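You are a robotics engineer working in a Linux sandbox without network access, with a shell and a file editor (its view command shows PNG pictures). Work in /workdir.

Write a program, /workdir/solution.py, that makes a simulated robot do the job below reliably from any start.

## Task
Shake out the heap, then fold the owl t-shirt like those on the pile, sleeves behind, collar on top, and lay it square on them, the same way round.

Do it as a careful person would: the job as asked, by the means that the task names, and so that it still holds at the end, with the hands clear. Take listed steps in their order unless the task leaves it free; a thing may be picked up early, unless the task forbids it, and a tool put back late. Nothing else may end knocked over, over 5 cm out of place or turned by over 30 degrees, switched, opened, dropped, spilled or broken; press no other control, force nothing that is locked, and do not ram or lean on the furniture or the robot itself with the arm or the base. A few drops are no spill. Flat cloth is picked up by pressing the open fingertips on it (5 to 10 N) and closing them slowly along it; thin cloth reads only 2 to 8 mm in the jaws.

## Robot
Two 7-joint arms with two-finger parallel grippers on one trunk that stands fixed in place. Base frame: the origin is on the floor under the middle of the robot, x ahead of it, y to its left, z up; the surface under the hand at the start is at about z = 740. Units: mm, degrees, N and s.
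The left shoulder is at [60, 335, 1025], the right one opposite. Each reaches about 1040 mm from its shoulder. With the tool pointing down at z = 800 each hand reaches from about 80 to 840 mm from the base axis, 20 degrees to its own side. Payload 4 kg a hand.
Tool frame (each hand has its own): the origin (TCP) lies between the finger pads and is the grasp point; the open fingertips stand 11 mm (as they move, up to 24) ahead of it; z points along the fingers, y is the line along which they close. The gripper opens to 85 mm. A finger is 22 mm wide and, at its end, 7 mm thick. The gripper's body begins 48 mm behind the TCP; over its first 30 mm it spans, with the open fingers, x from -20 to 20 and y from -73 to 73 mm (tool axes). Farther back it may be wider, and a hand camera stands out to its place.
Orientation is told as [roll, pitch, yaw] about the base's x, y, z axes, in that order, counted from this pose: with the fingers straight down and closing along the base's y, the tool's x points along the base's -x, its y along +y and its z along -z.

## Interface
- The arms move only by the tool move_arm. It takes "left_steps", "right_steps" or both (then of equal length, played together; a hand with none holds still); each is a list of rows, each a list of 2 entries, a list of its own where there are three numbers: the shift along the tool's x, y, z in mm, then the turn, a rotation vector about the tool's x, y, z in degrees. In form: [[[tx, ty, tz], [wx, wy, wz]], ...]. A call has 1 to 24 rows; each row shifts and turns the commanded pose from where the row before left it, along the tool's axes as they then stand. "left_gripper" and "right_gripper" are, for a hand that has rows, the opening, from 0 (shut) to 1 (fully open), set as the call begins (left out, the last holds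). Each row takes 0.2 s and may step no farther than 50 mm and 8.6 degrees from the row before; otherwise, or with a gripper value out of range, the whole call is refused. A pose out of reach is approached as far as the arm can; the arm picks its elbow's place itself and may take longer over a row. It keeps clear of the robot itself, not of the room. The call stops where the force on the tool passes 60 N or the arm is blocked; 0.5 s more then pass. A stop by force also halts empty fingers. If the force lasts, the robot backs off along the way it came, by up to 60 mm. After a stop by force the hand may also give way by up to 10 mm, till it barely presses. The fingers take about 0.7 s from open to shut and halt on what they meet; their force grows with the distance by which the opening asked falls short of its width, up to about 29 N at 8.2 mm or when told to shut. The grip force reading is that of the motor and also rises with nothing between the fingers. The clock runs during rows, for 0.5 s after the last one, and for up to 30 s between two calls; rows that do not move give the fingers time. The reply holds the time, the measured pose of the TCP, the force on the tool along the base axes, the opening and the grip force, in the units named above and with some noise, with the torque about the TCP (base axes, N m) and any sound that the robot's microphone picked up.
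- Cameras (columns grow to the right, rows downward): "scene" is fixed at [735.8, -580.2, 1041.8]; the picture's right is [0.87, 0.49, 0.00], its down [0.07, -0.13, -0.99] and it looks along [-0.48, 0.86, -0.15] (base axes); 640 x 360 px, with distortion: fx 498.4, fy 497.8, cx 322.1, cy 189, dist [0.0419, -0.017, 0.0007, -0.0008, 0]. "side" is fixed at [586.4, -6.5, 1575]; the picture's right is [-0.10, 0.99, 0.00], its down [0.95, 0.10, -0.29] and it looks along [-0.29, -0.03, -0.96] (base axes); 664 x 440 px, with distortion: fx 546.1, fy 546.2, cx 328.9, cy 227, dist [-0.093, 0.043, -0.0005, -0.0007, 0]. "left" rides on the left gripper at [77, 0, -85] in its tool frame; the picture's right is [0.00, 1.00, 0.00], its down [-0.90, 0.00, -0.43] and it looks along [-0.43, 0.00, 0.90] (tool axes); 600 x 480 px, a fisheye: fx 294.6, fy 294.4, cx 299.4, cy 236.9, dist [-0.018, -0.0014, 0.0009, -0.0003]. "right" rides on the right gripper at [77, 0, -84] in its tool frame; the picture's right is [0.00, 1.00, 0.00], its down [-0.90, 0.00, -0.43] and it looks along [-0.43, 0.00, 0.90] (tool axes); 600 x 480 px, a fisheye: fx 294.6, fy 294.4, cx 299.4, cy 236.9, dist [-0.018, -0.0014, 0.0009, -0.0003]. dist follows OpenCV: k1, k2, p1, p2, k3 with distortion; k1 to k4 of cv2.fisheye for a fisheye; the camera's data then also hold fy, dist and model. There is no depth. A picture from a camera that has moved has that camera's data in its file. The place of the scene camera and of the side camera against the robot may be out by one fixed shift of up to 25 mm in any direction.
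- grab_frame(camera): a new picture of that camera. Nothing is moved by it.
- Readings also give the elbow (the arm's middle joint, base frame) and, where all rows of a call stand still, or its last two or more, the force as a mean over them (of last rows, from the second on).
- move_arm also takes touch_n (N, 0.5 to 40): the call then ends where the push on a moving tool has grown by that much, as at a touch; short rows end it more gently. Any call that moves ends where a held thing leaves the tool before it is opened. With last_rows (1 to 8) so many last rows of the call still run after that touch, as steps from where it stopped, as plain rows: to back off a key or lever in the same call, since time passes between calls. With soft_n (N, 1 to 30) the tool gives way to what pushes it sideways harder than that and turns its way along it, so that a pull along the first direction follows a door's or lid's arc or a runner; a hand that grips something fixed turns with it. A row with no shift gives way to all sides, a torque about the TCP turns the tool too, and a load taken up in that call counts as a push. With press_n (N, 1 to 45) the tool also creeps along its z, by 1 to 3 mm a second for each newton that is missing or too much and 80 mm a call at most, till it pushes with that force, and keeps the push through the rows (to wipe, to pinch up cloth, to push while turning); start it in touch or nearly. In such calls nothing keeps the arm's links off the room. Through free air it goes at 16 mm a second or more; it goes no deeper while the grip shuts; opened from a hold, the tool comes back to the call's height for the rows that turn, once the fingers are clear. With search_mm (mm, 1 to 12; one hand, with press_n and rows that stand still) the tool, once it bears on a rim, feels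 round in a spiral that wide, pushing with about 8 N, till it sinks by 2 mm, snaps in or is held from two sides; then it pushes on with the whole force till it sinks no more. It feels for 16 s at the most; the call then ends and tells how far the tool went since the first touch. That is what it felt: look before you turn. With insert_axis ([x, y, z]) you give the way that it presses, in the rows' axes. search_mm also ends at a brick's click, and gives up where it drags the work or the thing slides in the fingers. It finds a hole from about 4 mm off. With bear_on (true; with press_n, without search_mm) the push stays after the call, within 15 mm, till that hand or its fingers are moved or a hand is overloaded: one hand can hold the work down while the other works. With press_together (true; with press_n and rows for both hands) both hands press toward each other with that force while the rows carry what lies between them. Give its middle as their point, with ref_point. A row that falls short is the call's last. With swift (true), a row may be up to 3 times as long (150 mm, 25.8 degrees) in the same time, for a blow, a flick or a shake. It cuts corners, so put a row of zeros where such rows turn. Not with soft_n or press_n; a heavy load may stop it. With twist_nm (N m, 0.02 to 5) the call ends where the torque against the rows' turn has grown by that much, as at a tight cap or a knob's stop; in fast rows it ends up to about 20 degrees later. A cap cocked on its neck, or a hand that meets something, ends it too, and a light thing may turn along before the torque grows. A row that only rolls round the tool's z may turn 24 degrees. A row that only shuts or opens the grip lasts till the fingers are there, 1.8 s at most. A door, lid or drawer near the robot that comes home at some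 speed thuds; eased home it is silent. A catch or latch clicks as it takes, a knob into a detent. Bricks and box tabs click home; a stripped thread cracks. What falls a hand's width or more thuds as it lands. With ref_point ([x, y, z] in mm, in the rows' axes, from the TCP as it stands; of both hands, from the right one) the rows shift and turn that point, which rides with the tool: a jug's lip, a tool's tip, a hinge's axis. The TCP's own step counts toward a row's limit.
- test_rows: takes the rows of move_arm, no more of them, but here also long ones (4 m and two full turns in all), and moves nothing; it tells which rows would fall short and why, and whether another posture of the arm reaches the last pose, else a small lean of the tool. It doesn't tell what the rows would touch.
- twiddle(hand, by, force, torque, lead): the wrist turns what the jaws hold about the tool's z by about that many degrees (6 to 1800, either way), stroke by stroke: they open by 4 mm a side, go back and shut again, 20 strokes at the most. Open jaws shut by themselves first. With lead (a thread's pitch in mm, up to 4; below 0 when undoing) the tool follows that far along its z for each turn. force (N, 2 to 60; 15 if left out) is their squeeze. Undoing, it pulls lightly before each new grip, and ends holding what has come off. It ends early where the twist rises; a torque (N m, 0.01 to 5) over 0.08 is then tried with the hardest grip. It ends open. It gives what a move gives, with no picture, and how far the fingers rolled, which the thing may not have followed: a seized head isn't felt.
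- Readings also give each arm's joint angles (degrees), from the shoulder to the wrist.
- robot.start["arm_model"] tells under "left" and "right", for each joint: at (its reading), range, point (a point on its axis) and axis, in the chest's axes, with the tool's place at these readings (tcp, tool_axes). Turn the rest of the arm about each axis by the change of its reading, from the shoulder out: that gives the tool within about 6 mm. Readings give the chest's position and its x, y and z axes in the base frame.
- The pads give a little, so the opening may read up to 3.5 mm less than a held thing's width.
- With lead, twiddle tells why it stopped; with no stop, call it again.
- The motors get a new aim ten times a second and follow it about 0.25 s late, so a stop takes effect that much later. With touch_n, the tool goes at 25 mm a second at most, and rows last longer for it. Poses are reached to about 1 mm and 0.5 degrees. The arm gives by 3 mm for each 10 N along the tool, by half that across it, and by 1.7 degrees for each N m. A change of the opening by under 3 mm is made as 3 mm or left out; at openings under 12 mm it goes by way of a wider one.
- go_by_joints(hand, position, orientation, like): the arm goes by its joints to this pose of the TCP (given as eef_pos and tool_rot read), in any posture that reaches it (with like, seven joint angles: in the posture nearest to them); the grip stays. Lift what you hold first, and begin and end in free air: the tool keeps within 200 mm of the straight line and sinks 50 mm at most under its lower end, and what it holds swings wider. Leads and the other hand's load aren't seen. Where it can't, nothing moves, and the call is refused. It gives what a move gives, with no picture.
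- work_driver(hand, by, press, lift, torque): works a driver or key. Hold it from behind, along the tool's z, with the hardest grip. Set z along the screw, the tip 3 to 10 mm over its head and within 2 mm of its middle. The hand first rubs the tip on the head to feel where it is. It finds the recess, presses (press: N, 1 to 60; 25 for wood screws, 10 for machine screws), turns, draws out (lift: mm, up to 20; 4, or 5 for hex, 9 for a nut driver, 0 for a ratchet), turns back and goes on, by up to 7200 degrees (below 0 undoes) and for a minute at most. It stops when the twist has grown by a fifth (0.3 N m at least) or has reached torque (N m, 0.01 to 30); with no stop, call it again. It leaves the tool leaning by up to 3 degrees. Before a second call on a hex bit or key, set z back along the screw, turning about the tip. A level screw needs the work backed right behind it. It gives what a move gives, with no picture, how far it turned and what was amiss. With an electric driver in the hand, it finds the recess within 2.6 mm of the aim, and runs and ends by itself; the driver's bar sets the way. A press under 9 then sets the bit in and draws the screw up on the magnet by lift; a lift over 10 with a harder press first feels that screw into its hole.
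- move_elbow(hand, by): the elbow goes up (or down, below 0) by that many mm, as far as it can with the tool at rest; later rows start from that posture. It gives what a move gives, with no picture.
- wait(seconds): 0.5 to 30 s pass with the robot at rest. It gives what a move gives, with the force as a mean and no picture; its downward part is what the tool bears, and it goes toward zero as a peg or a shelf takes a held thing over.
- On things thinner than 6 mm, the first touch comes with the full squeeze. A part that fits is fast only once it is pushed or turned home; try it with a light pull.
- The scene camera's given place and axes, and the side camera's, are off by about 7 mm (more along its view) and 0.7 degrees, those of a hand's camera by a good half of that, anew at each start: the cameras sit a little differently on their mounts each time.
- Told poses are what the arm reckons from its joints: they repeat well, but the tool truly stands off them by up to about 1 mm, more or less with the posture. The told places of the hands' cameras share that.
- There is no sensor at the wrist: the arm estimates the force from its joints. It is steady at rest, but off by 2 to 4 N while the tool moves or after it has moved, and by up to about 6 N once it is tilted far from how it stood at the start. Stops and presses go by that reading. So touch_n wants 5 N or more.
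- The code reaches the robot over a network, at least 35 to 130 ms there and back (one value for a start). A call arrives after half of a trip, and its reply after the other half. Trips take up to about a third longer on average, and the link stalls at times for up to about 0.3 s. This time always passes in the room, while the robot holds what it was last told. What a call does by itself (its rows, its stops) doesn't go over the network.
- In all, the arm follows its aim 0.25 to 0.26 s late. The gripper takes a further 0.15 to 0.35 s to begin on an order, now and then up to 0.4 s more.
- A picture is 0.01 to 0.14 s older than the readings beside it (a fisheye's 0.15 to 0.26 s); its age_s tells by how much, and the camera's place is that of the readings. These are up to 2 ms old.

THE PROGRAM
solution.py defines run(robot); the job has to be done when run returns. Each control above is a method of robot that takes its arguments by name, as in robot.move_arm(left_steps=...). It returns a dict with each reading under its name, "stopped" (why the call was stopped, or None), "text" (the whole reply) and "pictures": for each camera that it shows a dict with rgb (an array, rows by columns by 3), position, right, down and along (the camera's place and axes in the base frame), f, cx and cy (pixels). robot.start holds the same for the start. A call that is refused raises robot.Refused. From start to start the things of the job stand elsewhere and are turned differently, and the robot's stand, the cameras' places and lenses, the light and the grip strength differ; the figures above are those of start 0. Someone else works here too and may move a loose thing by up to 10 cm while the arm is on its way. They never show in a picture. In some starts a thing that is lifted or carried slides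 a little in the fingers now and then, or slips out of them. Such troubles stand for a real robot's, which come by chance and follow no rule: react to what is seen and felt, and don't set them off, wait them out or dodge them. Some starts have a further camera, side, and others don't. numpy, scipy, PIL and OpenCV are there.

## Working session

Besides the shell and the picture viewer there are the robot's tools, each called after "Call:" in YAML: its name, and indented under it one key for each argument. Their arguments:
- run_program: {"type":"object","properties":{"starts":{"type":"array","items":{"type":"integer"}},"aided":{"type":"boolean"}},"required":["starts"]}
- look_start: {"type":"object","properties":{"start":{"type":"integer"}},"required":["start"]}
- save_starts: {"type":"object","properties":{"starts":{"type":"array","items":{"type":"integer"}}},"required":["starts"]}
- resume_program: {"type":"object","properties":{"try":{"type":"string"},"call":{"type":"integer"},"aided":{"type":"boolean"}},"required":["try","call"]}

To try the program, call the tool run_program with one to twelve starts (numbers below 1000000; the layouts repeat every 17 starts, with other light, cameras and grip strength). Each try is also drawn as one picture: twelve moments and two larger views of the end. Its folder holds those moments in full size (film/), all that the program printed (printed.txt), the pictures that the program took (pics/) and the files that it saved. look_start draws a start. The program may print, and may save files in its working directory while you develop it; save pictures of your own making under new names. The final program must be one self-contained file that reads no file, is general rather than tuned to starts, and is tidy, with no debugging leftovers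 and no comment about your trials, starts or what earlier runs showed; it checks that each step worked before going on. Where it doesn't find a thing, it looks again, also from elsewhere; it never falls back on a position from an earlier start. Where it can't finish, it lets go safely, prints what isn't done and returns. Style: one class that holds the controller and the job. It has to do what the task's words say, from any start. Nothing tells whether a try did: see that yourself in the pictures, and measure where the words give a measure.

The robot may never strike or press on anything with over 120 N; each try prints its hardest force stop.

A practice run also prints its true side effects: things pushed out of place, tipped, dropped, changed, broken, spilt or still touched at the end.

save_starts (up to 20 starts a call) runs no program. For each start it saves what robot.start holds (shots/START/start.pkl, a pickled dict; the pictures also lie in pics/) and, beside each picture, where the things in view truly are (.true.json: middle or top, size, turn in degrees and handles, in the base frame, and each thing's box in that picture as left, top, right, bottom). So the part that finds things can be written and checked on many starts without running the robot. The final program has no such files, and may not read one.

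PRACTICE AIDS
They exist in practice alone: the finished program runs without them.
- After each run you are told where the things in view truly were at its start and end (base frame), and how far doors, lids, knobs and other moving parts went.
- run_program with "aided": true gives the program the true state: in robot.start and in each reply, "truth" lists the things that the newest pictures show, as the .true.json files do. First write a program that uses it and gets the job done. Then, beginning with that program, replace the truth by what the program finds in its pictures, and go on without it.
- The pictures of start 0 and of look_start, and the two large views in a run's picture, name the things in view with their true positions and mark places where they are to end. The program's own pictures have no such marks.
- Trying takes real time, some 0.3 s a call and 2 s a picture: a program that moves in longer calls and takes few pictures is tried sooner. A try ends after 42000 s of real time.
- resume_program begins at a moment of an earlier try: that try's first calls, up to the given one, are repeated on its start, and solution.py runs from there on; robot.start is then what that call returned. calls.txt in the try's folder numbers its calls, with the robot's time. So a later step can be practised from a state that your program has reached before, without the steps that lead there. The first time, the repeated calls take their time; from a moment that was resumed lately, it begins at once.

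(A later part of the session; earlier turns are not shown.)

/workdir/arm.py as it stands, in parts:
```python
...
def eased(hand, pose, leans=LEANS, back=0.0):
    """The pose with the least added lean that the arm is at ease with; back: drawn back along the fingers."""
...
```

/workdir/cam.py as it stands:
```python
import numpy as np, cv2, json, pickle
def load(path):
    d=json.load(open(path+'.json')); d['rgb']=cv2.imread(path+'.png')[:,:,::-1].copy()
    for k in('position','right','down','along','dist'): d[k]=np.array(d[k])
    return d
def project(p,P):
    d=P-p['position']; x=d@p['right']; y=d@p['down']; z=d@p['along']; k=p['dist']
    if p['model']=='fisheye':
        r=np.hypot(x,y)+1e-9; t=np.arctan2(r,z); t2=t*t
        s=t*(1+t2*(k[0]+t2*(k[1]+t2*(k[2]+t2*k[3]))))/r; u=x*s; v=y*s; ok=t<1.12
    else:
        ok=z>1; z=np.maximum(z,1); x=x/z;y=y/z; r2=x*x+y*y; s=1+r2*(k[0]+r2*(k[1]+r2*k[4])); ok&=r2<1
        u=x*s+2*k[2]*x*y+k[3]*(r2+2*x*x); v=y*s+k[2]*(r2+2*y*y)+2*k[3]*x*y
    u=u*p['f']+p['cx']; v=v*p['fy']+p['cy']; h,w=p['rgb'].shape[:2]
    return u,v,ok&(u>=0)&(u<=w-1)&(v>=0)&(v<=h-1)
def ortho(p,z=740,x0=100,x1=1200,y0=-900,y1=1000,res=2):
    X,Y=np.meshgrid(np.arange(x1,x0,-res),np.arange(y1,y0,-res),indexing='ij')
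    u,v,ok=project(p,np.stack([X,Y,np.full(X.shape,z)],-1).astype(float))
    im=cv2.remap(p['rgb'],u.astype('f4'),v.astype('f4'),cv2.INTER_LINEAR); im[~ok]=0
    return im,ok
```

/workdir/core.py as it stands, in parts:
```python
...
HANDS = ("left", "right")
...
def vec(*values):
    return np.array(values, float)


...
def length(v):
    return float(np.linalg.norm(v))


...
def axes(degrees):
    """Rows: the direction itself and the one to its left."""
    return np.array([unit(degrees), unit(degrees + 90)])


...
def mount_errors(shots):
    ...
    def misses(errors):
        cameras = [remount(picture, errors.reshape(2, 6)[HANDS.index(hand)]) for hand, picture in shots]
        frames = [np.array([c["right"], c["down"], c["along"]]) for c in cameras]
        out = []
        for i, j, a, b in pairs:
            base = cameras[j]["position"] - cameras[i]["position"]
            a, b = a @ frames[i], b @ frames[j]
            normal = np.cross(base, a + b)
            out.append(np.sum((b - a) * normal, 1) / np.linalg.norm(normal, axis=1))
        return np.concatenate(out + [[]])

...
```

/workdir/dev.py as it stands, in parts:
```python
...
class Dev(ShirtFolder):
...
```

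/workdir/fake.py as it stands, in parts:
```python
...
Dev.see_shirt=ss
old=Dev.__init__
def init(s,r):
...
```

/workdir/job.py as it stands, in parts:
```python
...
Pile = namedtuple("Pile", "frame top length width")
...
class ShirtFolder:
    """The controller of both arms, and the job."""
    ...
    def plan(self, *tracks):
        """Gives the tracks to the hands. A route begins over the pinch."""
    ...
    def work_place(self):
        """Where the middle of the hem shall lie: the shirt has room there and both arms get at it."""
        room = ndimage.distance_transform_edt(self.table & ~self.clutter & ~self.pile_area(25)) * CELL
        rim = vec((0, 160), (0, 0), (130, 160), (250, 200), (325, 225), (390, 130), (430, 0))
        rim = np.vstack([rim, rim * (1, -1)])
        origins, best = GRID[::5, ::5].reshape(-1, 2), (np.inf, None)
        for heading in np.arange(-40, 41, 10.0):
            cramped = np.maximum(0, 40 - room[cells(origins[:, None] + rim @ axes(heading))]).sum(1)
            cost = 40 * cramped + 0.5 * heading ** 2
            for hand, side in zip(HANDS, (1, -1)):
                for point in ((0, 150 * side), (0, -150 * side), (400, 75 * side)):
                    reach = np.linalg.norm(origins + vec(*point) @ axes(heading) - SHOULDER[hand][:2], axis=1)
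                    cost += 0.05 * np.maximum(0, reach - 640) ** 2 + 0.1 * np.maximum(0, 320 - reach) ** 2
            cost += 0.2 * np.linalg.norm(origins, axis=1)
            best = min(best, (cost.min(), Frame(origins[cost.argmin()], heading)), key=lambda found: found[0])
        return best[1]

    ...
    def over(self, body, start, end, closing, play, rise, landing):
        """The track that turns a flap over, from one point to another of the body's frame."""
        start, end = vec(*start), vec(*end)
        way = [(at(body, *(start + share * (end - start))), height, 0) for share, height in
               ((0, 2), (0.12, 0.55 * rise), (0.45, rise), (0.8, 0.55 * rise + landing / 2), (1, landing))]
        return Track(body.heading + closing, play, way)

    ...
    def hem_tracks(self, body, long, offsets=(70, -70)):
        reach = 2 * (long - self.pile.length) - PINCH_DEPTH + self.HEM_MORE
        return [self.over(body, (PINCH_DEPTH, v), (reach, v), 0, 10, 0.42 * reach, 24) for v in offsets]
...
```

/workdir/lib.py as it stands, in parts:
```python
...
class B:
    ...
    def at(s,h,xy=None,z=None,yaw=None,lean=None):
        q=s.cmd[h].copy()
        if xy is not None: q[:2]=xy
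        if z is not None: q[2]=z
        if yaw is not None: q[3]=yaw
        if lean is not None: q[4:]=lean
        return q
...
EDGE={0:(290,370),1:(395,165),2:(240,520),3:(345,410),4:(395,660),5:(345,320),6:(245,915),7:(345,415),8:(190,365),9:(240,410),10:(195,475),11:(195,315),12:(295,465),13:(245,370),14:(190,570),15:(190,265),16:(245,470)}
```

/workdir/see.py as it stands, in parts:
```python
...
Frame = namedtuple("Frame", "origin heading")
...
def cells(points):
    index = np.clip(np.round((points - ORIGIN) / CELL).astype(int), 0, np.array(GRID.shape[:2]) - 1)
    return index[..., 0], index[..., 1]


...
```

```bash
cd /workdir && sed -i 's|/ np.linalg.norm(normal, axis=1))|/ (np.linalg.norm(normal, axis=1) + 1e-9))|' core.py && python - <<'E'
s=open('/workdir/fake.py').read()
s=s.replace("old=Dev.__init__","import job\njob.mount_errors=lambda s:{h:np.zeros(6) for h in HANDS}\njob.owl_sightings=lambda p,z:[(vec(500,k,1200),vec(*t['centre'][:2]),0) for k in (0,200)]\nold=Dev.__init__")
open('/workdir/fake.py','w').write(s)
E
python fake.py 0 | sed 's/F\[0.0, 0.0, 0.0\] w2 g0..//g' | grep -v 'stay' | cut -c1-200 | head -60; for i in 1 2 3 4 5 6 7 8 9 10 11 12 13 14 15 16; do echo == $i; sed "s/}\[L\]/}.get(L,(2,2,12,20))/" -i solution.py; python fake.py $i 2>&1 | grep -E 'plan cost|Error|SETB|bench' | sed 's/.*bench/bench/; s/heap.*//' | awk '/plan/{printf "%s ",$3; next}{print}'; echo; done
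```

```text
survey>look>travel>move t=5.4 real=0 | l [510, 129, 1153, 180, 0, -20]  | r [510, -172, 1153, 180, 0, 20] 
owl [ 520. -324.] 784.9999999999991
pile Pile(frame=Frame(origin=array([ 520., -324.]), heading=11.0), top=788, length=225, width=188) bench Frame(origin=array([330.,  80.], dtype=float32), heading=np.float64(0.0)) heap [507.22287  -46.
spread>look>travel>move t=7.1 real=1 | l [467, 104, 1153, 180, 0, -20]  | r [467, -197, 1153, 180, 0, 20] 
   plan cost 3 cpu 0.1 {'right': [577, -136, 742, 221, 0, 0], 'left': [435, 43, 742, 223, 0, 0]}
shake_out>pinch>travel>move t=10.1 real=1 | l [435, 43, 852, 223, 0, 0]  | r [577, -136, 852, 221, 0, 0] 
spread>shake_out>pinch>move t=11.2 real=1 | r [577, -136, 748, 221, 0, 0]  | l [435, 43, 748, 223, 0, 0] 
run>spread>shake_out>move t=15.8 real=1 | r [420, -34, 1171, 182, 0, 3]  | l [420, 194, 1170, 185, 0, 0] 
run>spread>shake_out>stretch t=19.8 real=1 | l [420, 224, 1170, 185, 0, 0]  | r [420, -64, 1171, 182, 0, 3] 
run>spread>shake_out>move t=20.6 real=1 | r [420, -60, 1171, 182, 0, 3]  | l [420, 220, 1170, 185, 0, 0] 
run>spread>shake_out t=22.1 real=1 | l [420, 220, 1170, 185, 0, 0]  | r [420, -60, 1171, 182, 0, 3] 
run>spread>shake_out>move t=25.4 real=1 | r [710, -60, 767, 182, 0, 3]  | l [710, 220, 766, 185, 0, 0] 
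spread>shake_out>let_go>move t=27.1 real=1 | r [710, -60, 827, 182, 0, 3]  | l [710, 220, 826, 185, 0, 0] 
spread>look>travel>move t=29.3 real=1 | l [504, 230, 1153, 180, 0, -20]  | r [504, -70, 1153, 180, 0, 20] 
   plan cost 156 cpu 0.1 {'left': [340, 230, 742, 187, 0, 0], 'right': [340, -70, 742, 135, 0, 0]}
shake_out>pinch>travel>move t=32.4 real=1 | l [340, 230, 852, 187, 0, 0]  | r [340, -70, 852, 135, 0, 0] 
spread>shake_out>pinch>move t=33.4 real=1 | l [340, 230, 748, 187, 0, 0]  | r [340, -70, 748, 135, 0, 0] 
run>spread>shake_out>move t=38.9 real=1 | l [770, 227, 1198, 187, 30, -3]  | r [770, -67, 1206, 135, 33, 15] 
run>spread>shake_out>stretch t=42.1 real=1 | l [770, 255, 1198, 187, 30, -2]  | r [770, -95, 1206, 135, 33, 15] 
run>spread>shake_out>move t=42.9 real=1 | l [770, 251, 1198, 187, 33, -3]  | r [770, -91, 1206, 135, 33, 18] 
run>spread>shake_out t=44.4 real=1 | l [770, 251, 1198, 187, 33, -3]  | r [770, -91, 1206, 135, 33, 18] 
run>spread>shake_out>move t=48.4 real=1 | l [330, 251, 748, 187, 0, 0]  | r [330, -91, 748, 135, 0, 0] 
spread>shake_out>let_go>move t=50.1 real=1 | l [330, 251, 808, 187, 0, 0]  | r [330, -91, 808, 135, 0, 0] 
spread>look>travel>move t=52.4 real=1 | l [504, 230, 1153, 180, 0, -20]  | r [504, -70, 1153, 180, 0, 20] 
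flat Frame(origin=array([332.,  80.]), heading=np.float64(0.0)) Frame(origin=array([332.,  80.]), heading=0.060648018239165026) 423.873450550205
   plan cost 5 cpu 0.1 {'left': [349, -68, 742, 180, 0, 0], 'right': [656, -120, 742, 180, 0, 0]}
carry>pinch>travel>move t=55.9 real=1 | l [349, -68, 852, 180, 0, 0]  | r [656, -120, 852, 180, 0, 0] 
run>carry>pinch>move t=56.9 real=1 | l [349, -68, 748, 180, 0, 0]  | r [656, -120, 748, 180, 0, 0] 
run>carry>move t=61.4 real=1 | l [349, 36, 750, 180, 0, 0]  | r [656, 89, 758, 180, 3, 3] 
run>carry>let_go>move t=63.1 real=1 | l [349, 36, 810, 180, 0, 0]  | r [656, 89, 818, 180, 3, 6] 
run>look>travel>move t=65.5 real=1 | l [504, 230, 1153, 180, 0, -20]  | r [504, -70, 1153, 180, 0, 20] 
   plan cost 58 cpu 0.1 {'right': [349, 228, 742, 180, 0, 0], 'left': [656, 278, 742, 180, 0, 0]}
carry>pinch>travel>move t=68.8 real=1 | l [656, 278, 852, 180, 0, 0]  | r [349, 228, 852, 180, 0, 0] 
run>carry>pinch>move t=69.8 real=1 | r [349, 228, 748, 180, 0, 0]  | l [656, 278, 748, 180, 0, 0] 
run>carry>move t=74.2 real=1 | r [350, 124, 750, 180, 0, 0]  | l [656, 75, 756, 180, 0, 0] 
run>carry>let_go>move t=75.7 real=1 | r [350, 124, 810, 180, 0, 0]  | l [656, 75, 816, 180, 0, 0] 
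run>look>travel>move t=78.2 real=1 | l [504, 230, 1153, 180, 0, -20]  | r [504, -70, 1153, 180, 0, 20] 
strip 93.78631952993808 -94.21334269985195 -0.09277059852647157 424.0374763017002
box [543.99527631  80.        ] 1.2227728965549143e-14 423.9905526285703 188.0
   plan cost 26 cpu 0.1 {'left': [342, 150, 742, 270, 0, 0], 'right': [342, 10, 742, 100, 0, 0]}
carry>pinch>travel>move t=81.8 real=1 | l [342, 150, 852, 270, 0, 0]  | r [342, 10, 852, 100, 0, 0] 
run>carry>pinch>move t=82.8 real=1 | l [342, 150, 748, 270, 0, 0]  | r [342, 10, 748, 100, 0, 0] 
run>carry>move t=88.8 real=1 | l [720, 150, 764, 270, 0, 0]  | r [720, 10, 767, 100, 6, 3] 
run>carry>let_go>move t=90.4 real=1 | l [720, 150, 824, 270, 0, 0]  | r [720, 10, 827, 100, 6, 6] 
run>look>travel>move t=93.5 real=1 | l [504, 230, 1153, 180, 0, -20]  | r [504, -70, 1153, 180, 0, 20] 
packet [643.99529516  80.        ] -1.9672574258027886e-14 223.99059032669538 188.0
   plan cost 15 cpu 0.0 {'right': [544, 80, 748, 270, 0, 0]}
   plan cost 20 cpu 0.0 {'right': [544, 80, 748, 90, 0, 0]}
run>pinch>travel>move t=97.1 real=1 | l [380, 569, 1120, 180, 0, 0]  | r [544, 80, 858, 270, 0, 0] 
run>pinch>move t=97.6 real=1 | r [544, 80, 754, 270, 0, 0] 
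run>move t=100.0 real=1 | r [689, 80, 1072, 270, 18, 15] 
run>move t=103.0 real=1 | r [661, -297, 987, 101, 0, 0] 
run>move t=103.7 real=1 | r [552, -318, 911, 101, 0, 0] 
run>move t=104.5 real=1 | r [421, -343, 800, 101, 0, 0] 
run>let_go>move t=105.2 real=2 | r [421, -343, 860, 101, 0, 0] 
run>look>travel>move t=109.2 real=2 | l [480, -152, 1145, 180, 0, -23]  | r [457, -453, 1160, 180, 3, 17] 



                                                                                                                                                                                                        
== 1
bench Frame(origin=array([ 440., -100.], dtype=float32), heading=np.float64(0.0)) 
13 170 95 26 33 35 35 
== 2
bench Frame(origin=array([310., 160.], dtype=float32), heading=np.float64(-10.0)) 
2 115 0 0 0 0 33 35 32 
== 3
bench Frame(origin=array([390., 100.], dtype=float32), heading=np.float64(0.0)) 
12 144 13 73 28 58 55 
== 4
bench,'
ValueError: min() iterable argument is empty

== 5
bench Frame(origin=array([390.,   0.], dtype=float32), heading=np.float64(0.0)) 
6 161 59 59 27 24 30 
== 6
bench Frame(origin=array([290., 100.], dtype=float32), heading=np.float64(0.0)) 
61 126 0 0 0 0 2 4 11 
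== 7
bench Frame(origin=array([390.,  40.], dtype=float32), heading=np.float64(0.0)) 
6 173 33 66 27 13 15 
== 8
bench Frame(origin=array([280., -40.], dtype=float32), heading=np.float64(10.0)) 
1 85 26 0 31 6 5 
== 9
bench Frame(origin=array([320., 130.], dtype=float32), heading=np.float64(-10.0)) 
3 112 1 0 0 0 32 24 40 
== 10
bench Frame(origin=array([310.,  80.], dtype=float32), heading=np.float64(0.0)) 
2 151 1 48 28 20 26 
== 11
bench Frame(origin=array([290.,   0.], dtype=float32), heading=np.float64(0.0)) 
1 101 4 5 30 9 6 
== 12
bench Frame(origin=array([340.,  80.], dtype=float32), heading=np.float64(0.0)) 
2 142 12 57 26 36 42 
== 13
bench Frame(origin=array([290.,  20.], dtype=float32), heading=np.float64(0.0)) 
1 97 2 7 30 10 6 
== 14
bench Frame(origin=array([ 250., -150.], dtype=float32), heading=np.float64(10.0)) 
2 107 69 0 435 2 4 
== 15
bench Frame(origin=array([290.,   0.], dtype=float32), heading=np.float64(0.0)) 
2 101 4 5 30 9 6 
== 16
bench Frame(origin=array([310.,  70.], dtype=float32), heading=np.float64(0.0)) 
1 140 4 15 2 20 26 
```

```bash
cd /workdir && python - <<'E'
s=open('job.py').read()
a=s.index('        rim = vec((0, 160)'); b=s.index('        origins, best = GRID')
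s=s[:a]+'''        halves = ((0, 160), (125, 160), (250, 200), (325, 220), (390, 130), (430, 55))
        shirt = vec(*[(u, share * half) for u, half in halves for share in (-1, -0.4, 0.4, 1)])
'''+s[b:]
s=s.replace("cramped = np.maximum(0, 40 - room[cells(origins[:, None] + rim @ axes(heading))]).sum(1)\n            cost = 40 * cramped + 0.5 * heading ** 2","cramped = np.maximum(0, 40 - room[cells(origins[:, None] + shirt @ axes(heading))])\n            cost = 10 * np.sum(cramped ** 2, 1) + 2 * heading ** 2")
open('job.py','w').write(s)
E
cat > t7.py <<'E'
from job import *
import pickle,json
from lib import EDGE
for i in range(17):
    class R: start=pickle.load(open(f'shots/{i}/start.pkl','rb'))
    s=ShirtFolder(R)
    th=json.load(open(f'shots/{i}/pics/000_side.true.json'))['things']+json.load(open(f'shots/{i}/pics/000_right.true.json'))['things']; t=max([t for t in th if t['name']=='folded t-shirt'],key=lambda t:t['centre'][2])
    s.pile=Pile(Frame(vec(*t['centre'][:2]),t['yaw']+90),788,225,188); x0,y1=EDGE[i]
    s.table=(GRID[...,0]>x0)&(GRID[...,1]<y1); s.clutter=GRID[...,1]<t['centre'][1]-250
    s.bench=b=s.work_place(); o=f'{i} edge {x0,y1} pile {t["centre"][:2]} bench {b.origin} {b.heading}'
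    for h,sd in zip(HANDS,(1,-1)): s.aim[h]=eased(h,vec(*at(b,180),TABLE,180,0,-20*sd),back=440)
    for sd in (1,-1):
        c,r=s.plan(*[s.over(b,(u,sd*e),(u,sd*(192-e)),90,30,60,10) for u,e in ((16,150),(325,200))]); o+=f' | {c:.0f} {[round(length(r[h][1][4:])) for h in HANDS]}'
    c,r=s.plan(*s.hem_tracks(b,420)); o+=f' | hem {c:.0f} {[round(length(r[h][-1][4:])) for h in HANDS]}'
    print(o)
E
python t7.py
```

```text
0 edge (290, 370) pile [520.0, -324.0] bench [330.  70.] 0.0 | 36 [0, 0] | 7 [0, 0] | hem 26 [0, 4]
1 edge (395, 165) pile [564.0, -610.0] bench [ 440. -100.] 0.0 | 34 [6, 0] | 91 [48, 0] | hem 33 [24, 12]
2 edge (240, 520) pile [468.0, -236.0] bench [320. 150.] -10.0 | 63 [0, 34] | 2 [0, 0] | hem 32 [0, 3]
3 edge (345, 410) pile [604.0, -255.0] bench [390. 100.] 0.0 | 76 [0, 40] | 13 [0, 0] | hem 27 [4, 16]
4 edge (395, 660) pile [633.0, -27.0] bench [460. 290.] 10.0 | 188 [2, 32] | 71 [0, 34] | hem 49 [12, 64]
5 edge (345, 320) pile [561.0, -474.0] bench [390.   0.] 0.0 | 55 [0, 24] | 55 [24, 0] | hem 26 [9, 9]
6 edge (245, 915) pile [449.0, 108.0] bench [320. 420.] 10.0 | 587 [0, 60] | 62 [0, 32] | hem 47 [0, 59]
7 edge (345, 415) pile [547.0, -360.0] bench [390.  40.] 0.0 | 65 [0, 30] | 17 [0, 0] | hem 26 [7, 12]
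8 edge (190, 365) pile [404.0, -343.0] bench [300.  20.] 0.0 | 8 [0, 0] | 2 [0, 0] | hem 29 [0, 0]
9 edge (240, 410) pile [408.0, -265.0] bench [300.  80.] 0.0 | 50 [0, 24] | 2 [0, 0] | hem 28 [0, 0]
10 edge (195, 475) pile [382.0, -241.0] bench [310.  80.] 0.0 | 50 [0, 24] | 1 [0, 0] | hem 27 [0, 3]
11 edge (195, 315) pile [458.0, -437.0] bench [290.   0.] 0.0 | 5 [0, 0] | 5 [0, 0] | hem 30 [0, 0]
12 edge (295, 465) pile [506.0, -305.0] bench [340.  70.] 0.0 | 38 [0, 0] | 6 [0, 0] | hem 26 [0, 6]
13 edge (245, 370) pile [506.0, -343.0] bench [290.  20.] 0.0 | 8 [0, 0] | 2 [0, 0] | hem 30 [0, 0]
14 edge (190, 570) pile [429.0, -120.0] bench [350. 200.] 0.0 | 136 [0, 56] | 10 [0, 0] | hem 32 [0, 19]
15 edge (190, 265) pile [433.0, -478.0] bench [290.   0.] 0.0 | 5 [0, 0] | 5 [0, 0] | hem 30 [0, 0]
16 edge (245, 470) pile [471.0, -298.0] bench [310.  70.] 0.0 | 24 [0, 0] | 4 [0, 0] | hem 28 [0, 3]
```

Call:
run_program:
  starts: [0,1,2,4,6,7,9,10,11,12,14,16]
  aided: true

```text
start 0: the program ran to its end; ended at 17 s after 17 calls; force stops 0; side effects: none; picture: runs/006_start0/film.png
truly, at the start (base frame, mm): owl t-shirt middle [508.0, -49.0, 772.0], its own corners (two of the hem, then the upper outer ends) [[584.0, -27.0, 741.0], [515.0, -51.0, 741.0], [438.0, 37.0, 741.0], [578.0, -112.0, 741.0]], the middle of its top edge [421.0, -45.0, 745.0], 21% lying open; folded t-shirt middle [520.0, -324.0, 777.0], turned -79.0 degrees; folded t-shirt middle [530.0, -312.0, 756.0], turned -81.0 degrees; pressing mat middle [524.0, -319.0, 743.0], turned -80.0 degrees
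truly, at the end (base frame, mm): owl t-shirt middle [508.0, -49.0, 772.0], its own corners (two of the hem, then the upper outer ends) [[584.0, -27.0, 741.0], [515.0, -51.0, 741.0], [438.0, 37.0, 741.0], [578.0, -112.0, 741.0]], the middle of its top edge [421.0, -45.0, 745.0], 21% lying open; folded t-shirt middle [520.0, -324.0, 777.0], turned -79.0 degrees

start 1: the program ran to its end; ended at 179 s after 108 calls; force stops 0; side effects: none; picture: runs/006_start1/film.png
truly, at the start (base frame, mm): owl t-shirt middle [620.0, -271.0, 772.0], its own corners (two of the hem, then the upper outer ends) [[699.0, -266.0, 741.0], [627.0, -275.0, 741.0], [570.0, -173.0, 741.0], [676.0, -348.0, 741.0]], the middle of its top edge [536.0, -249.0, 745.0], 20% lying open; folded t-shirt middle [564.0, -610.0, 777.0], turned -102.0 degrees; folded t-shirt middle [574.0, -612.0, 756.0], turned -105.0 degrees; pressing mat middle [570.0, -607.0, 743.0], turned -103.0 degrees
truly, at the end (base frame, mm): owl t-shirt middle [578.0, -601.0, 803.0], its own corners (two of the hem, then the upper outer ends) [[692.0, -596.0, 796.0], [685.0, -639.0, 779.0], [670.0, -701.0, 777.0], [536.0, -566.0, 807.0]], the middle of its top edge [665.0, -609.0, 812.0], 26% lying open; folded t-shirt middle [564.0, -610.0, 777.0], turned -102.0 degrees

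start 2: the program ran to its end; ended at 106 s after 58 calls; force stops 0; side effects: owl tee is still touched; picture: runs/006_start2/film.png
truly, at the start (base frame, mm): owl t-shirt middle [509.0, 179.0, 772.0], its own corners (two of the hem, then the upper outer ends) [[587.0, 196.0, 741.0], [517.0, 176.0, 741.0], [445.0, 268.0, 741.0], [576.0, 111.0, 741.0]], the middle of its top edge [423.0, 188.0, 745.0], 21% lying open; folded t-shirt middle [468.0, -236.0, 777.0], turned -115.0 degrees; folded t-shirt middle [477.0, -232.0, 756.0], turned -118.0 degrees; pressing mat middle [475.0, -234.0, 743.0], turned -116.0 degrees
truly, at the end (base frame, mm): owl t-shirt middle [514.0, 74.0, 746.0], its own corners (two of the hem, then the upper outer ends) [[296.0, 22.0, 758.0], [293.0, 225.0, 742.0], [591.0, 239.0, 741.0], [583.0, -151.0, 744.0]], the middle of its top edge [708.0, 68.0, 743.0], 84% lying open; folded t-shirt middle [477.0, -232.0, 756.0], turned -117.0 degrees; pressing mat middle [475.0, -234.0, 743.0], turned -116.0 degrees; folded t-shirt middle [468.0, -236.0, 777.0], turned -115.0 degrees; scalloped mount middle [624.0, -515.0, 799.0], turned -90.0 degrees; grass layer middle [675.0, -515.0, 799.0], turned -90.0 degrees; sky layer middle [720.0, -515.0, 799.0], turned -90.0 degrees; battery light bar middle [529.0, -515.0, 757.0], turned -90.0 degrees; tree layer middle [576.0, -515.0, 799.0], turned -90.0 degrees

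start 4: the program ran to its end; ended at 18 s after 17 calls; force stops 0; side effects: none; picture: runs/006_start4/film.png
truly, at the start (base frame, mm): owl t-shirt middle [672.0, 290.0, 772.0], its own corners (two of the hem, then the upper outer ends) [[751.0, 297.0, 741.0], [679.0, 286.0, 741.0], [619.0, 386.0, 741.0], [730.0, 215.0, 741.0]], the middle of its top edge [588.0, 309.0, 745.0], 21% lying open; folded t-shirt middle [633.0, -27.0, 777.0], turned -90.0 degrees; folded t-shirt middle [643.0, -25.0, 756.0], turned -93.0 degrees; pressing mat middle [638.0, -23.0, 743.0], turned -92.0 degrees
truly, at the end (base frame, mm): owl t-shirt middle [672.0, 290.0, 772.0], its own corners (two of the hem, then the upper outer ends) [[751.0, 297.0, 741.0], [679.0, 286.0, 741.0], [619.0, 386.0, 741.0], [730.0, 215.0, 741.0]], the middle of its top edge [588.0, 309.0, 745.0], 21% lying open; folded t-shirt middle [633.0, -27.0, 777.0], turned -90.0 degrees

start 6: the program ran to its end; ended at 16 s after 17 calls; force stops 0; side effects: none; picture: runs/006_start6/film.png
truly, at the start (base frame, mm): owl t-shirt middle [481.0, 535.0, 772.0], its own corners (two of the hem, then the upper outer ends) [[556.0, 510.0, 741.0], [486.0, 530.0, 741.0], [472.0, 646.0, 741.0], [503.0, 444.0, 741.0]], the middle of its top edge [411.0, 588.0, 745.0], 20% lying open; folded t-shirt middle [449.0, 108.0, 777.0], turned -85.0 degrees; folded t-shirt middle [461.0, 116.0, 756.0], turned -87.0 degrees; pressing mat middle [453.0, 113.0, 743.0], turned -86.0 degrees; tree layer middle [576.0, -115.0, 799.0], turned -90.0 degrees; battery light bar middle [529.0, -115.0, 757.0], turned -90.0 degrees; scalloped mount middle [623.0, -115.0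, 799.0], turned -90.0 degrees; grass layer middle [674.0, -115.0, 799.0], turned -90.0 degrees; sky layer middle [720.0, -115.0, 799.0], turned -90.0 degrees
truly, at the end (base frame, mm): owl t-shirt middle [481.0, 535.0, 772.0], its own corners (two of the hem, then the upper outer ends) [[556.0, 510.0, 741.0], [486.0, 530.0, 741.0], [472.0, 646.0, 741.0], [503.0, 444.0, 741.0]], the middle of its top edge [411.0, 588.0, 745.0], 20% lying open; tree layer middle [576.0, -115.0, 799.0], turned -90.0 degrees; folded t-shirt middle [449.0, 108.0, 777.0], turned -85.0 degrees

start 7: the program ran to its end; ended at 17 s after 17 calls; force stops 0; side effects: none; picture: runs/006_start7/film.png
truly, at the start (base frame, mm): owl t-shirt middle [523.0, 38.0, 772.0], its own corners (two of the hem, then the upper outer ends) [[598.0, 10.0, 741.0], [528.0, 32.0, 741.0], [518.0, 148.0, 741.0], [542.0, -55.0, 741.0]], the middle of its top edge [456.0, 93.0, 745.0], 20% lying open; folded t-shirt middle [547.0, -360.0, 777.0], turned -67.0 degrees; folded t-shirt middle [555.0, -353.0, 756.0], turned -70.0 degrees; pressing mat middle [550.0, -354.0, 743.0], turned -68.0 degrees
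truly, at the end (base frame, mm): owl t-shirt middle [523.0, 38.0, 772.0], its own corners (two of the hem, then the upper outer ends) [[598.0, 10.0, 741.0], [528.0, 32.0, 741.0], [518.0, 148.0, 741.0], [542.0, -55.0, 741.0]], the middle of its top edge [456.0, 93.0, 745.0], 20% lying open; folded t-shirt middle [547.0, -360.0, 777.0], turned -67.0 degrees

start 9: the program ran to its end; ended at 18 s after 17 calls; force stops 0; side effects: none; picture: runs/006_start9/film.png
truly, at the start (base frame, mm): owl t-shirt middle [494.0, -12.0, 772.0], its own corners (two of the hem, then the upper outer ends) [[572.0, 4.0, 741.0], [501.0, -14.0, 741.0], [431.0, 79.0, 741.0], [560.0, -80.0, 741.0]], the middle of its top edge [408.0, -1.0, 745.0], 21% lying open; folded t-shirt middle [408.0, -265.0, 777.0], turned -96.0 degrees; folded t-shirt middle [418.0, -268.0, 756.0], turned -99.0 degrees; pressing mat middle [413.0, -261.0, 743.0], turned -97.0 degrees
truly, at the end (base frame, mm): owl t-shirt middle [494.0, -12.0, 772.0], its own corners (two of the hem, then the upper outer ends) [[572.0, 4.0, 741.0], [501.0, -14.0, 741.0], [431.0, 79.0, 741.0], [560.0, -80.0, 741.0]], the middle of its top edge [408.0, -1.0, 745.0], 21% lying open; folded t-shirt middle [408.0, -265.0, 777.0], turned -96.0 degrees

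start 10: the program ran to its end; ended at 17 s after 17 calls; force stops 0; side effects: none; picture: runs/006_start10/film.png
truly, at the start (base frame, mm): owl t-shirt middle [508.0, 107.0, 772.0], its own corners (two of the hem, then the upper outer ends) [[586.0, 121.0, 741.0], [515.0, 104.0, 741.0], [447.0, 198.0, 741.0], [572.0, 37.0, 741.0]], the middle of its top edge [422.0, 118.0, 745.0], 20% lying open; folded t-shirt middle [382.0, -241.0, 777.0], turned -87.0 degrees; folded t-shirt middle [393.0, -235.0, 756.0], turned -90.0 degrees; pressing mat middle [387.0, -236.0, 743.0], turned -88.0 degrees
truly, at the end (base frame, mm): owl t-shirt middle [508.0, 107.0, 772.0], its own corners (two of the hem, then the upper outer ends) [[586.0, 121.0, 741.0], [515.0, 104.0, 741.0], [447.0, 198.0, 741.0], [572.0, 37.0, 741.0]], the middle of its top edge [422.0, 118.0, 745.0], 20% lying open; folded t-shirt middle [382.0, -241.0, 777.0], turned -87.0 degrees

start 11: the program ran to its end; ended at 17 s after 17 calls; force stops 0; side effects: none; picture: runs/006_start11/film.png
truly, at the start (base frame, mm): owl t-shirt middle [506.0, -124.0, 772.0], its own corners (two of the hem, then the upper outer ends) [[584.0, -112.0, 741.0], [513.0, -127.0, 741.0], [447.0, -31.0, 741.0], [568.0, -196.0, 741.0]], the middle of its top edge [420.0, -110.0, 745.0], 21% lying open; folded t-shirt middle [458.0, -437.0, 777.0], turned -94.0 degrees; folded t-shirt middle [468.0, -438.0, 756.0], turned -97.0 degrees; pressing mat middle [464.0, -433.0, 743.0], turned -95.0 degrees; scalloped mount middle [574.0, -715.0, 799.0], turned -90.0 degrees; tree layer middle [526.0, -715.0, 799.0], turned -90.0 degrees; grass layer middle [625.0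, -715.0, 799.0], turned -90.0 degrees; battery light bar middle [479.0, -715.0, 757.0], turned -90.0 degrees
truly, at the end (base frame, mm): owl t-shirt middle [506.0, -124.0, 772.0], its own corners (two of the hem, then the upper outer ends) [[584.0, -112.0, 741.0], [513.0, -127.0, 741.0], [447.0, -31.0, 741.0], [568.0, -196.0, 741.0]], the middle of its top edge [420.0, -110.0, 745.0], 21% lying open; folded t-shirt middle [458.0, -437.0, 777.0], turned -94.0 degrees

start 12: the program ran to its end; ended at 18 s after 17 calls; force stops 0; side effects: none; picture: runs/006_start12/film.png
truly, at the start (base frame, mm): owl t-shirt middle [577.0, 16.0, 772.0], its own corners (two of the hem, then the upper outer ends) [[656.0, 21.0, 741.0], [584.0, 12.0, 741.0], [527.0, 114.0, 741.0], [633.0, -61.0, 741.0]], the middle of its top edge [493.0, 37.0, 745.0], 21% lying open; folded t-shirt middle [506.0, -305.0, 777.0], turned -88.0 degrees; folded t-shirt middle [516.0, -300.0, 756.0], turned -91.0 degrees; pressing mat middle [511.0, -300.0, 743.0], turned -90.0 degrees
truly, at the end (base frame, mm): owl t-shirt middle [577.0, 16.0, 772.0], its own corners (two of the hem, then the upper outer ends) [[656.0, 21.0, 741.0], [584.0, 12.0, 741.0], [527.0, 114.0, 741.0], [633.0, -61.0, 741.0]], the middle of its top edge [493.0, 37.0, 745.0], 21% lying open; folded t-shirt middle [506.0, -305.0, 777.0], turned -88.0 degrees; tree layer middle [626.0, -565.0, 799.0], turned -90.0 degrees

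start 14: the program ran to its end; ended at 171 s after 104 calls; force stops 0; side effects: none; picture: runs/006_start14/film.png
truly, at the start (base frame, mm): owl t-shirt middle [449.0, 189.0, 772.0], its own corners (two of the hem, then the upper outer ends) [[526.0, 170.0, 741.0], [454.0, 184.0, 741.0], [430.0, 298.0, 741.0], [479.0, 99.0, 741.0]], the middle of its top edge [375.0, 235.0, 745.0], 21% lying open; folded t-shirt middle [429.0, -120.0, 777.0], turned -87.0 degrees; folded t-shirt middle [440.0, -114.0, 756.0], turned -89.0 degrees; pressing mat middle [434.0, -115.0, 743.0], turned -88.0 degrees
truly, at the end (base frame, mm): owl t-shirt middle [467.0, -111.0, 798.0], its own corners (two of the hem, then the upper outer ends) [[604.0, -81.0, 748.0], [609.0, -144.0, 742.0], [426.0, -109.0, 799.0], [449.0, -130.0, 823.0]], the middle of its top edge [540.0, -135.0, 817.0], 25% lying open; folded t-shirt middle [426.0, -112.0, 777.0], turned -79.0 degrees; tree layer middle [526.0, -465.0, 799.0], turned -90.0 degrees; folded t-shirt middle [437.0, -99.0, 756.0], turned -84.0 degrees; scalloped mount middle [573.0, -465.0, 799.0], turned -90.0 degrees

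start 16: the program ran to its end; ended at 18 s after 17 calls; force stops 0; side effects: none; picture: runs/006_start16/film.png
truly, at the start (base frame, mm): owl t-shirt middle [530.0, 7.0, 772.0], its own corners (two of the hem, then the upper outer ends) [[609.0, 8.0, 741.0], [536.0, 3.0, 741.0], [485.0, 108.0, 741.0], [581.0, -73.0, 741.0]], the middle of its top edge [447.0, 33.0, 745.0], 21% lying open; folded t-shirt middle [471.0, -298.0, 777.0], turned -86.0 degrees; folded t-shirt middle [483.0, -291.0, 756.0], turned -89.0 degrees; pressing mat middle [476.0, -293.0, 743.0], turned -87.0 degrees
truly, at the end (base frame, mm): owl t-shirt middle [530.0, 7.0, 772.0], its own corners (two of the hem, then the upper outer ends) [[609.0, 8.0, 741.0], [536.0, 3.0, 741.0], [485.0, 108.0, 741.0], [581.0, -73.0, 741.0]], the middle of its top edge [447.0, 33.0, 745.0], 21% lying open; folded t-shirt middle [471.0, -298.0, 777.0], turned -86.0 degrees; tree layer middle [576.0, -565.0, 799.0], turned -90.0 degrees
```

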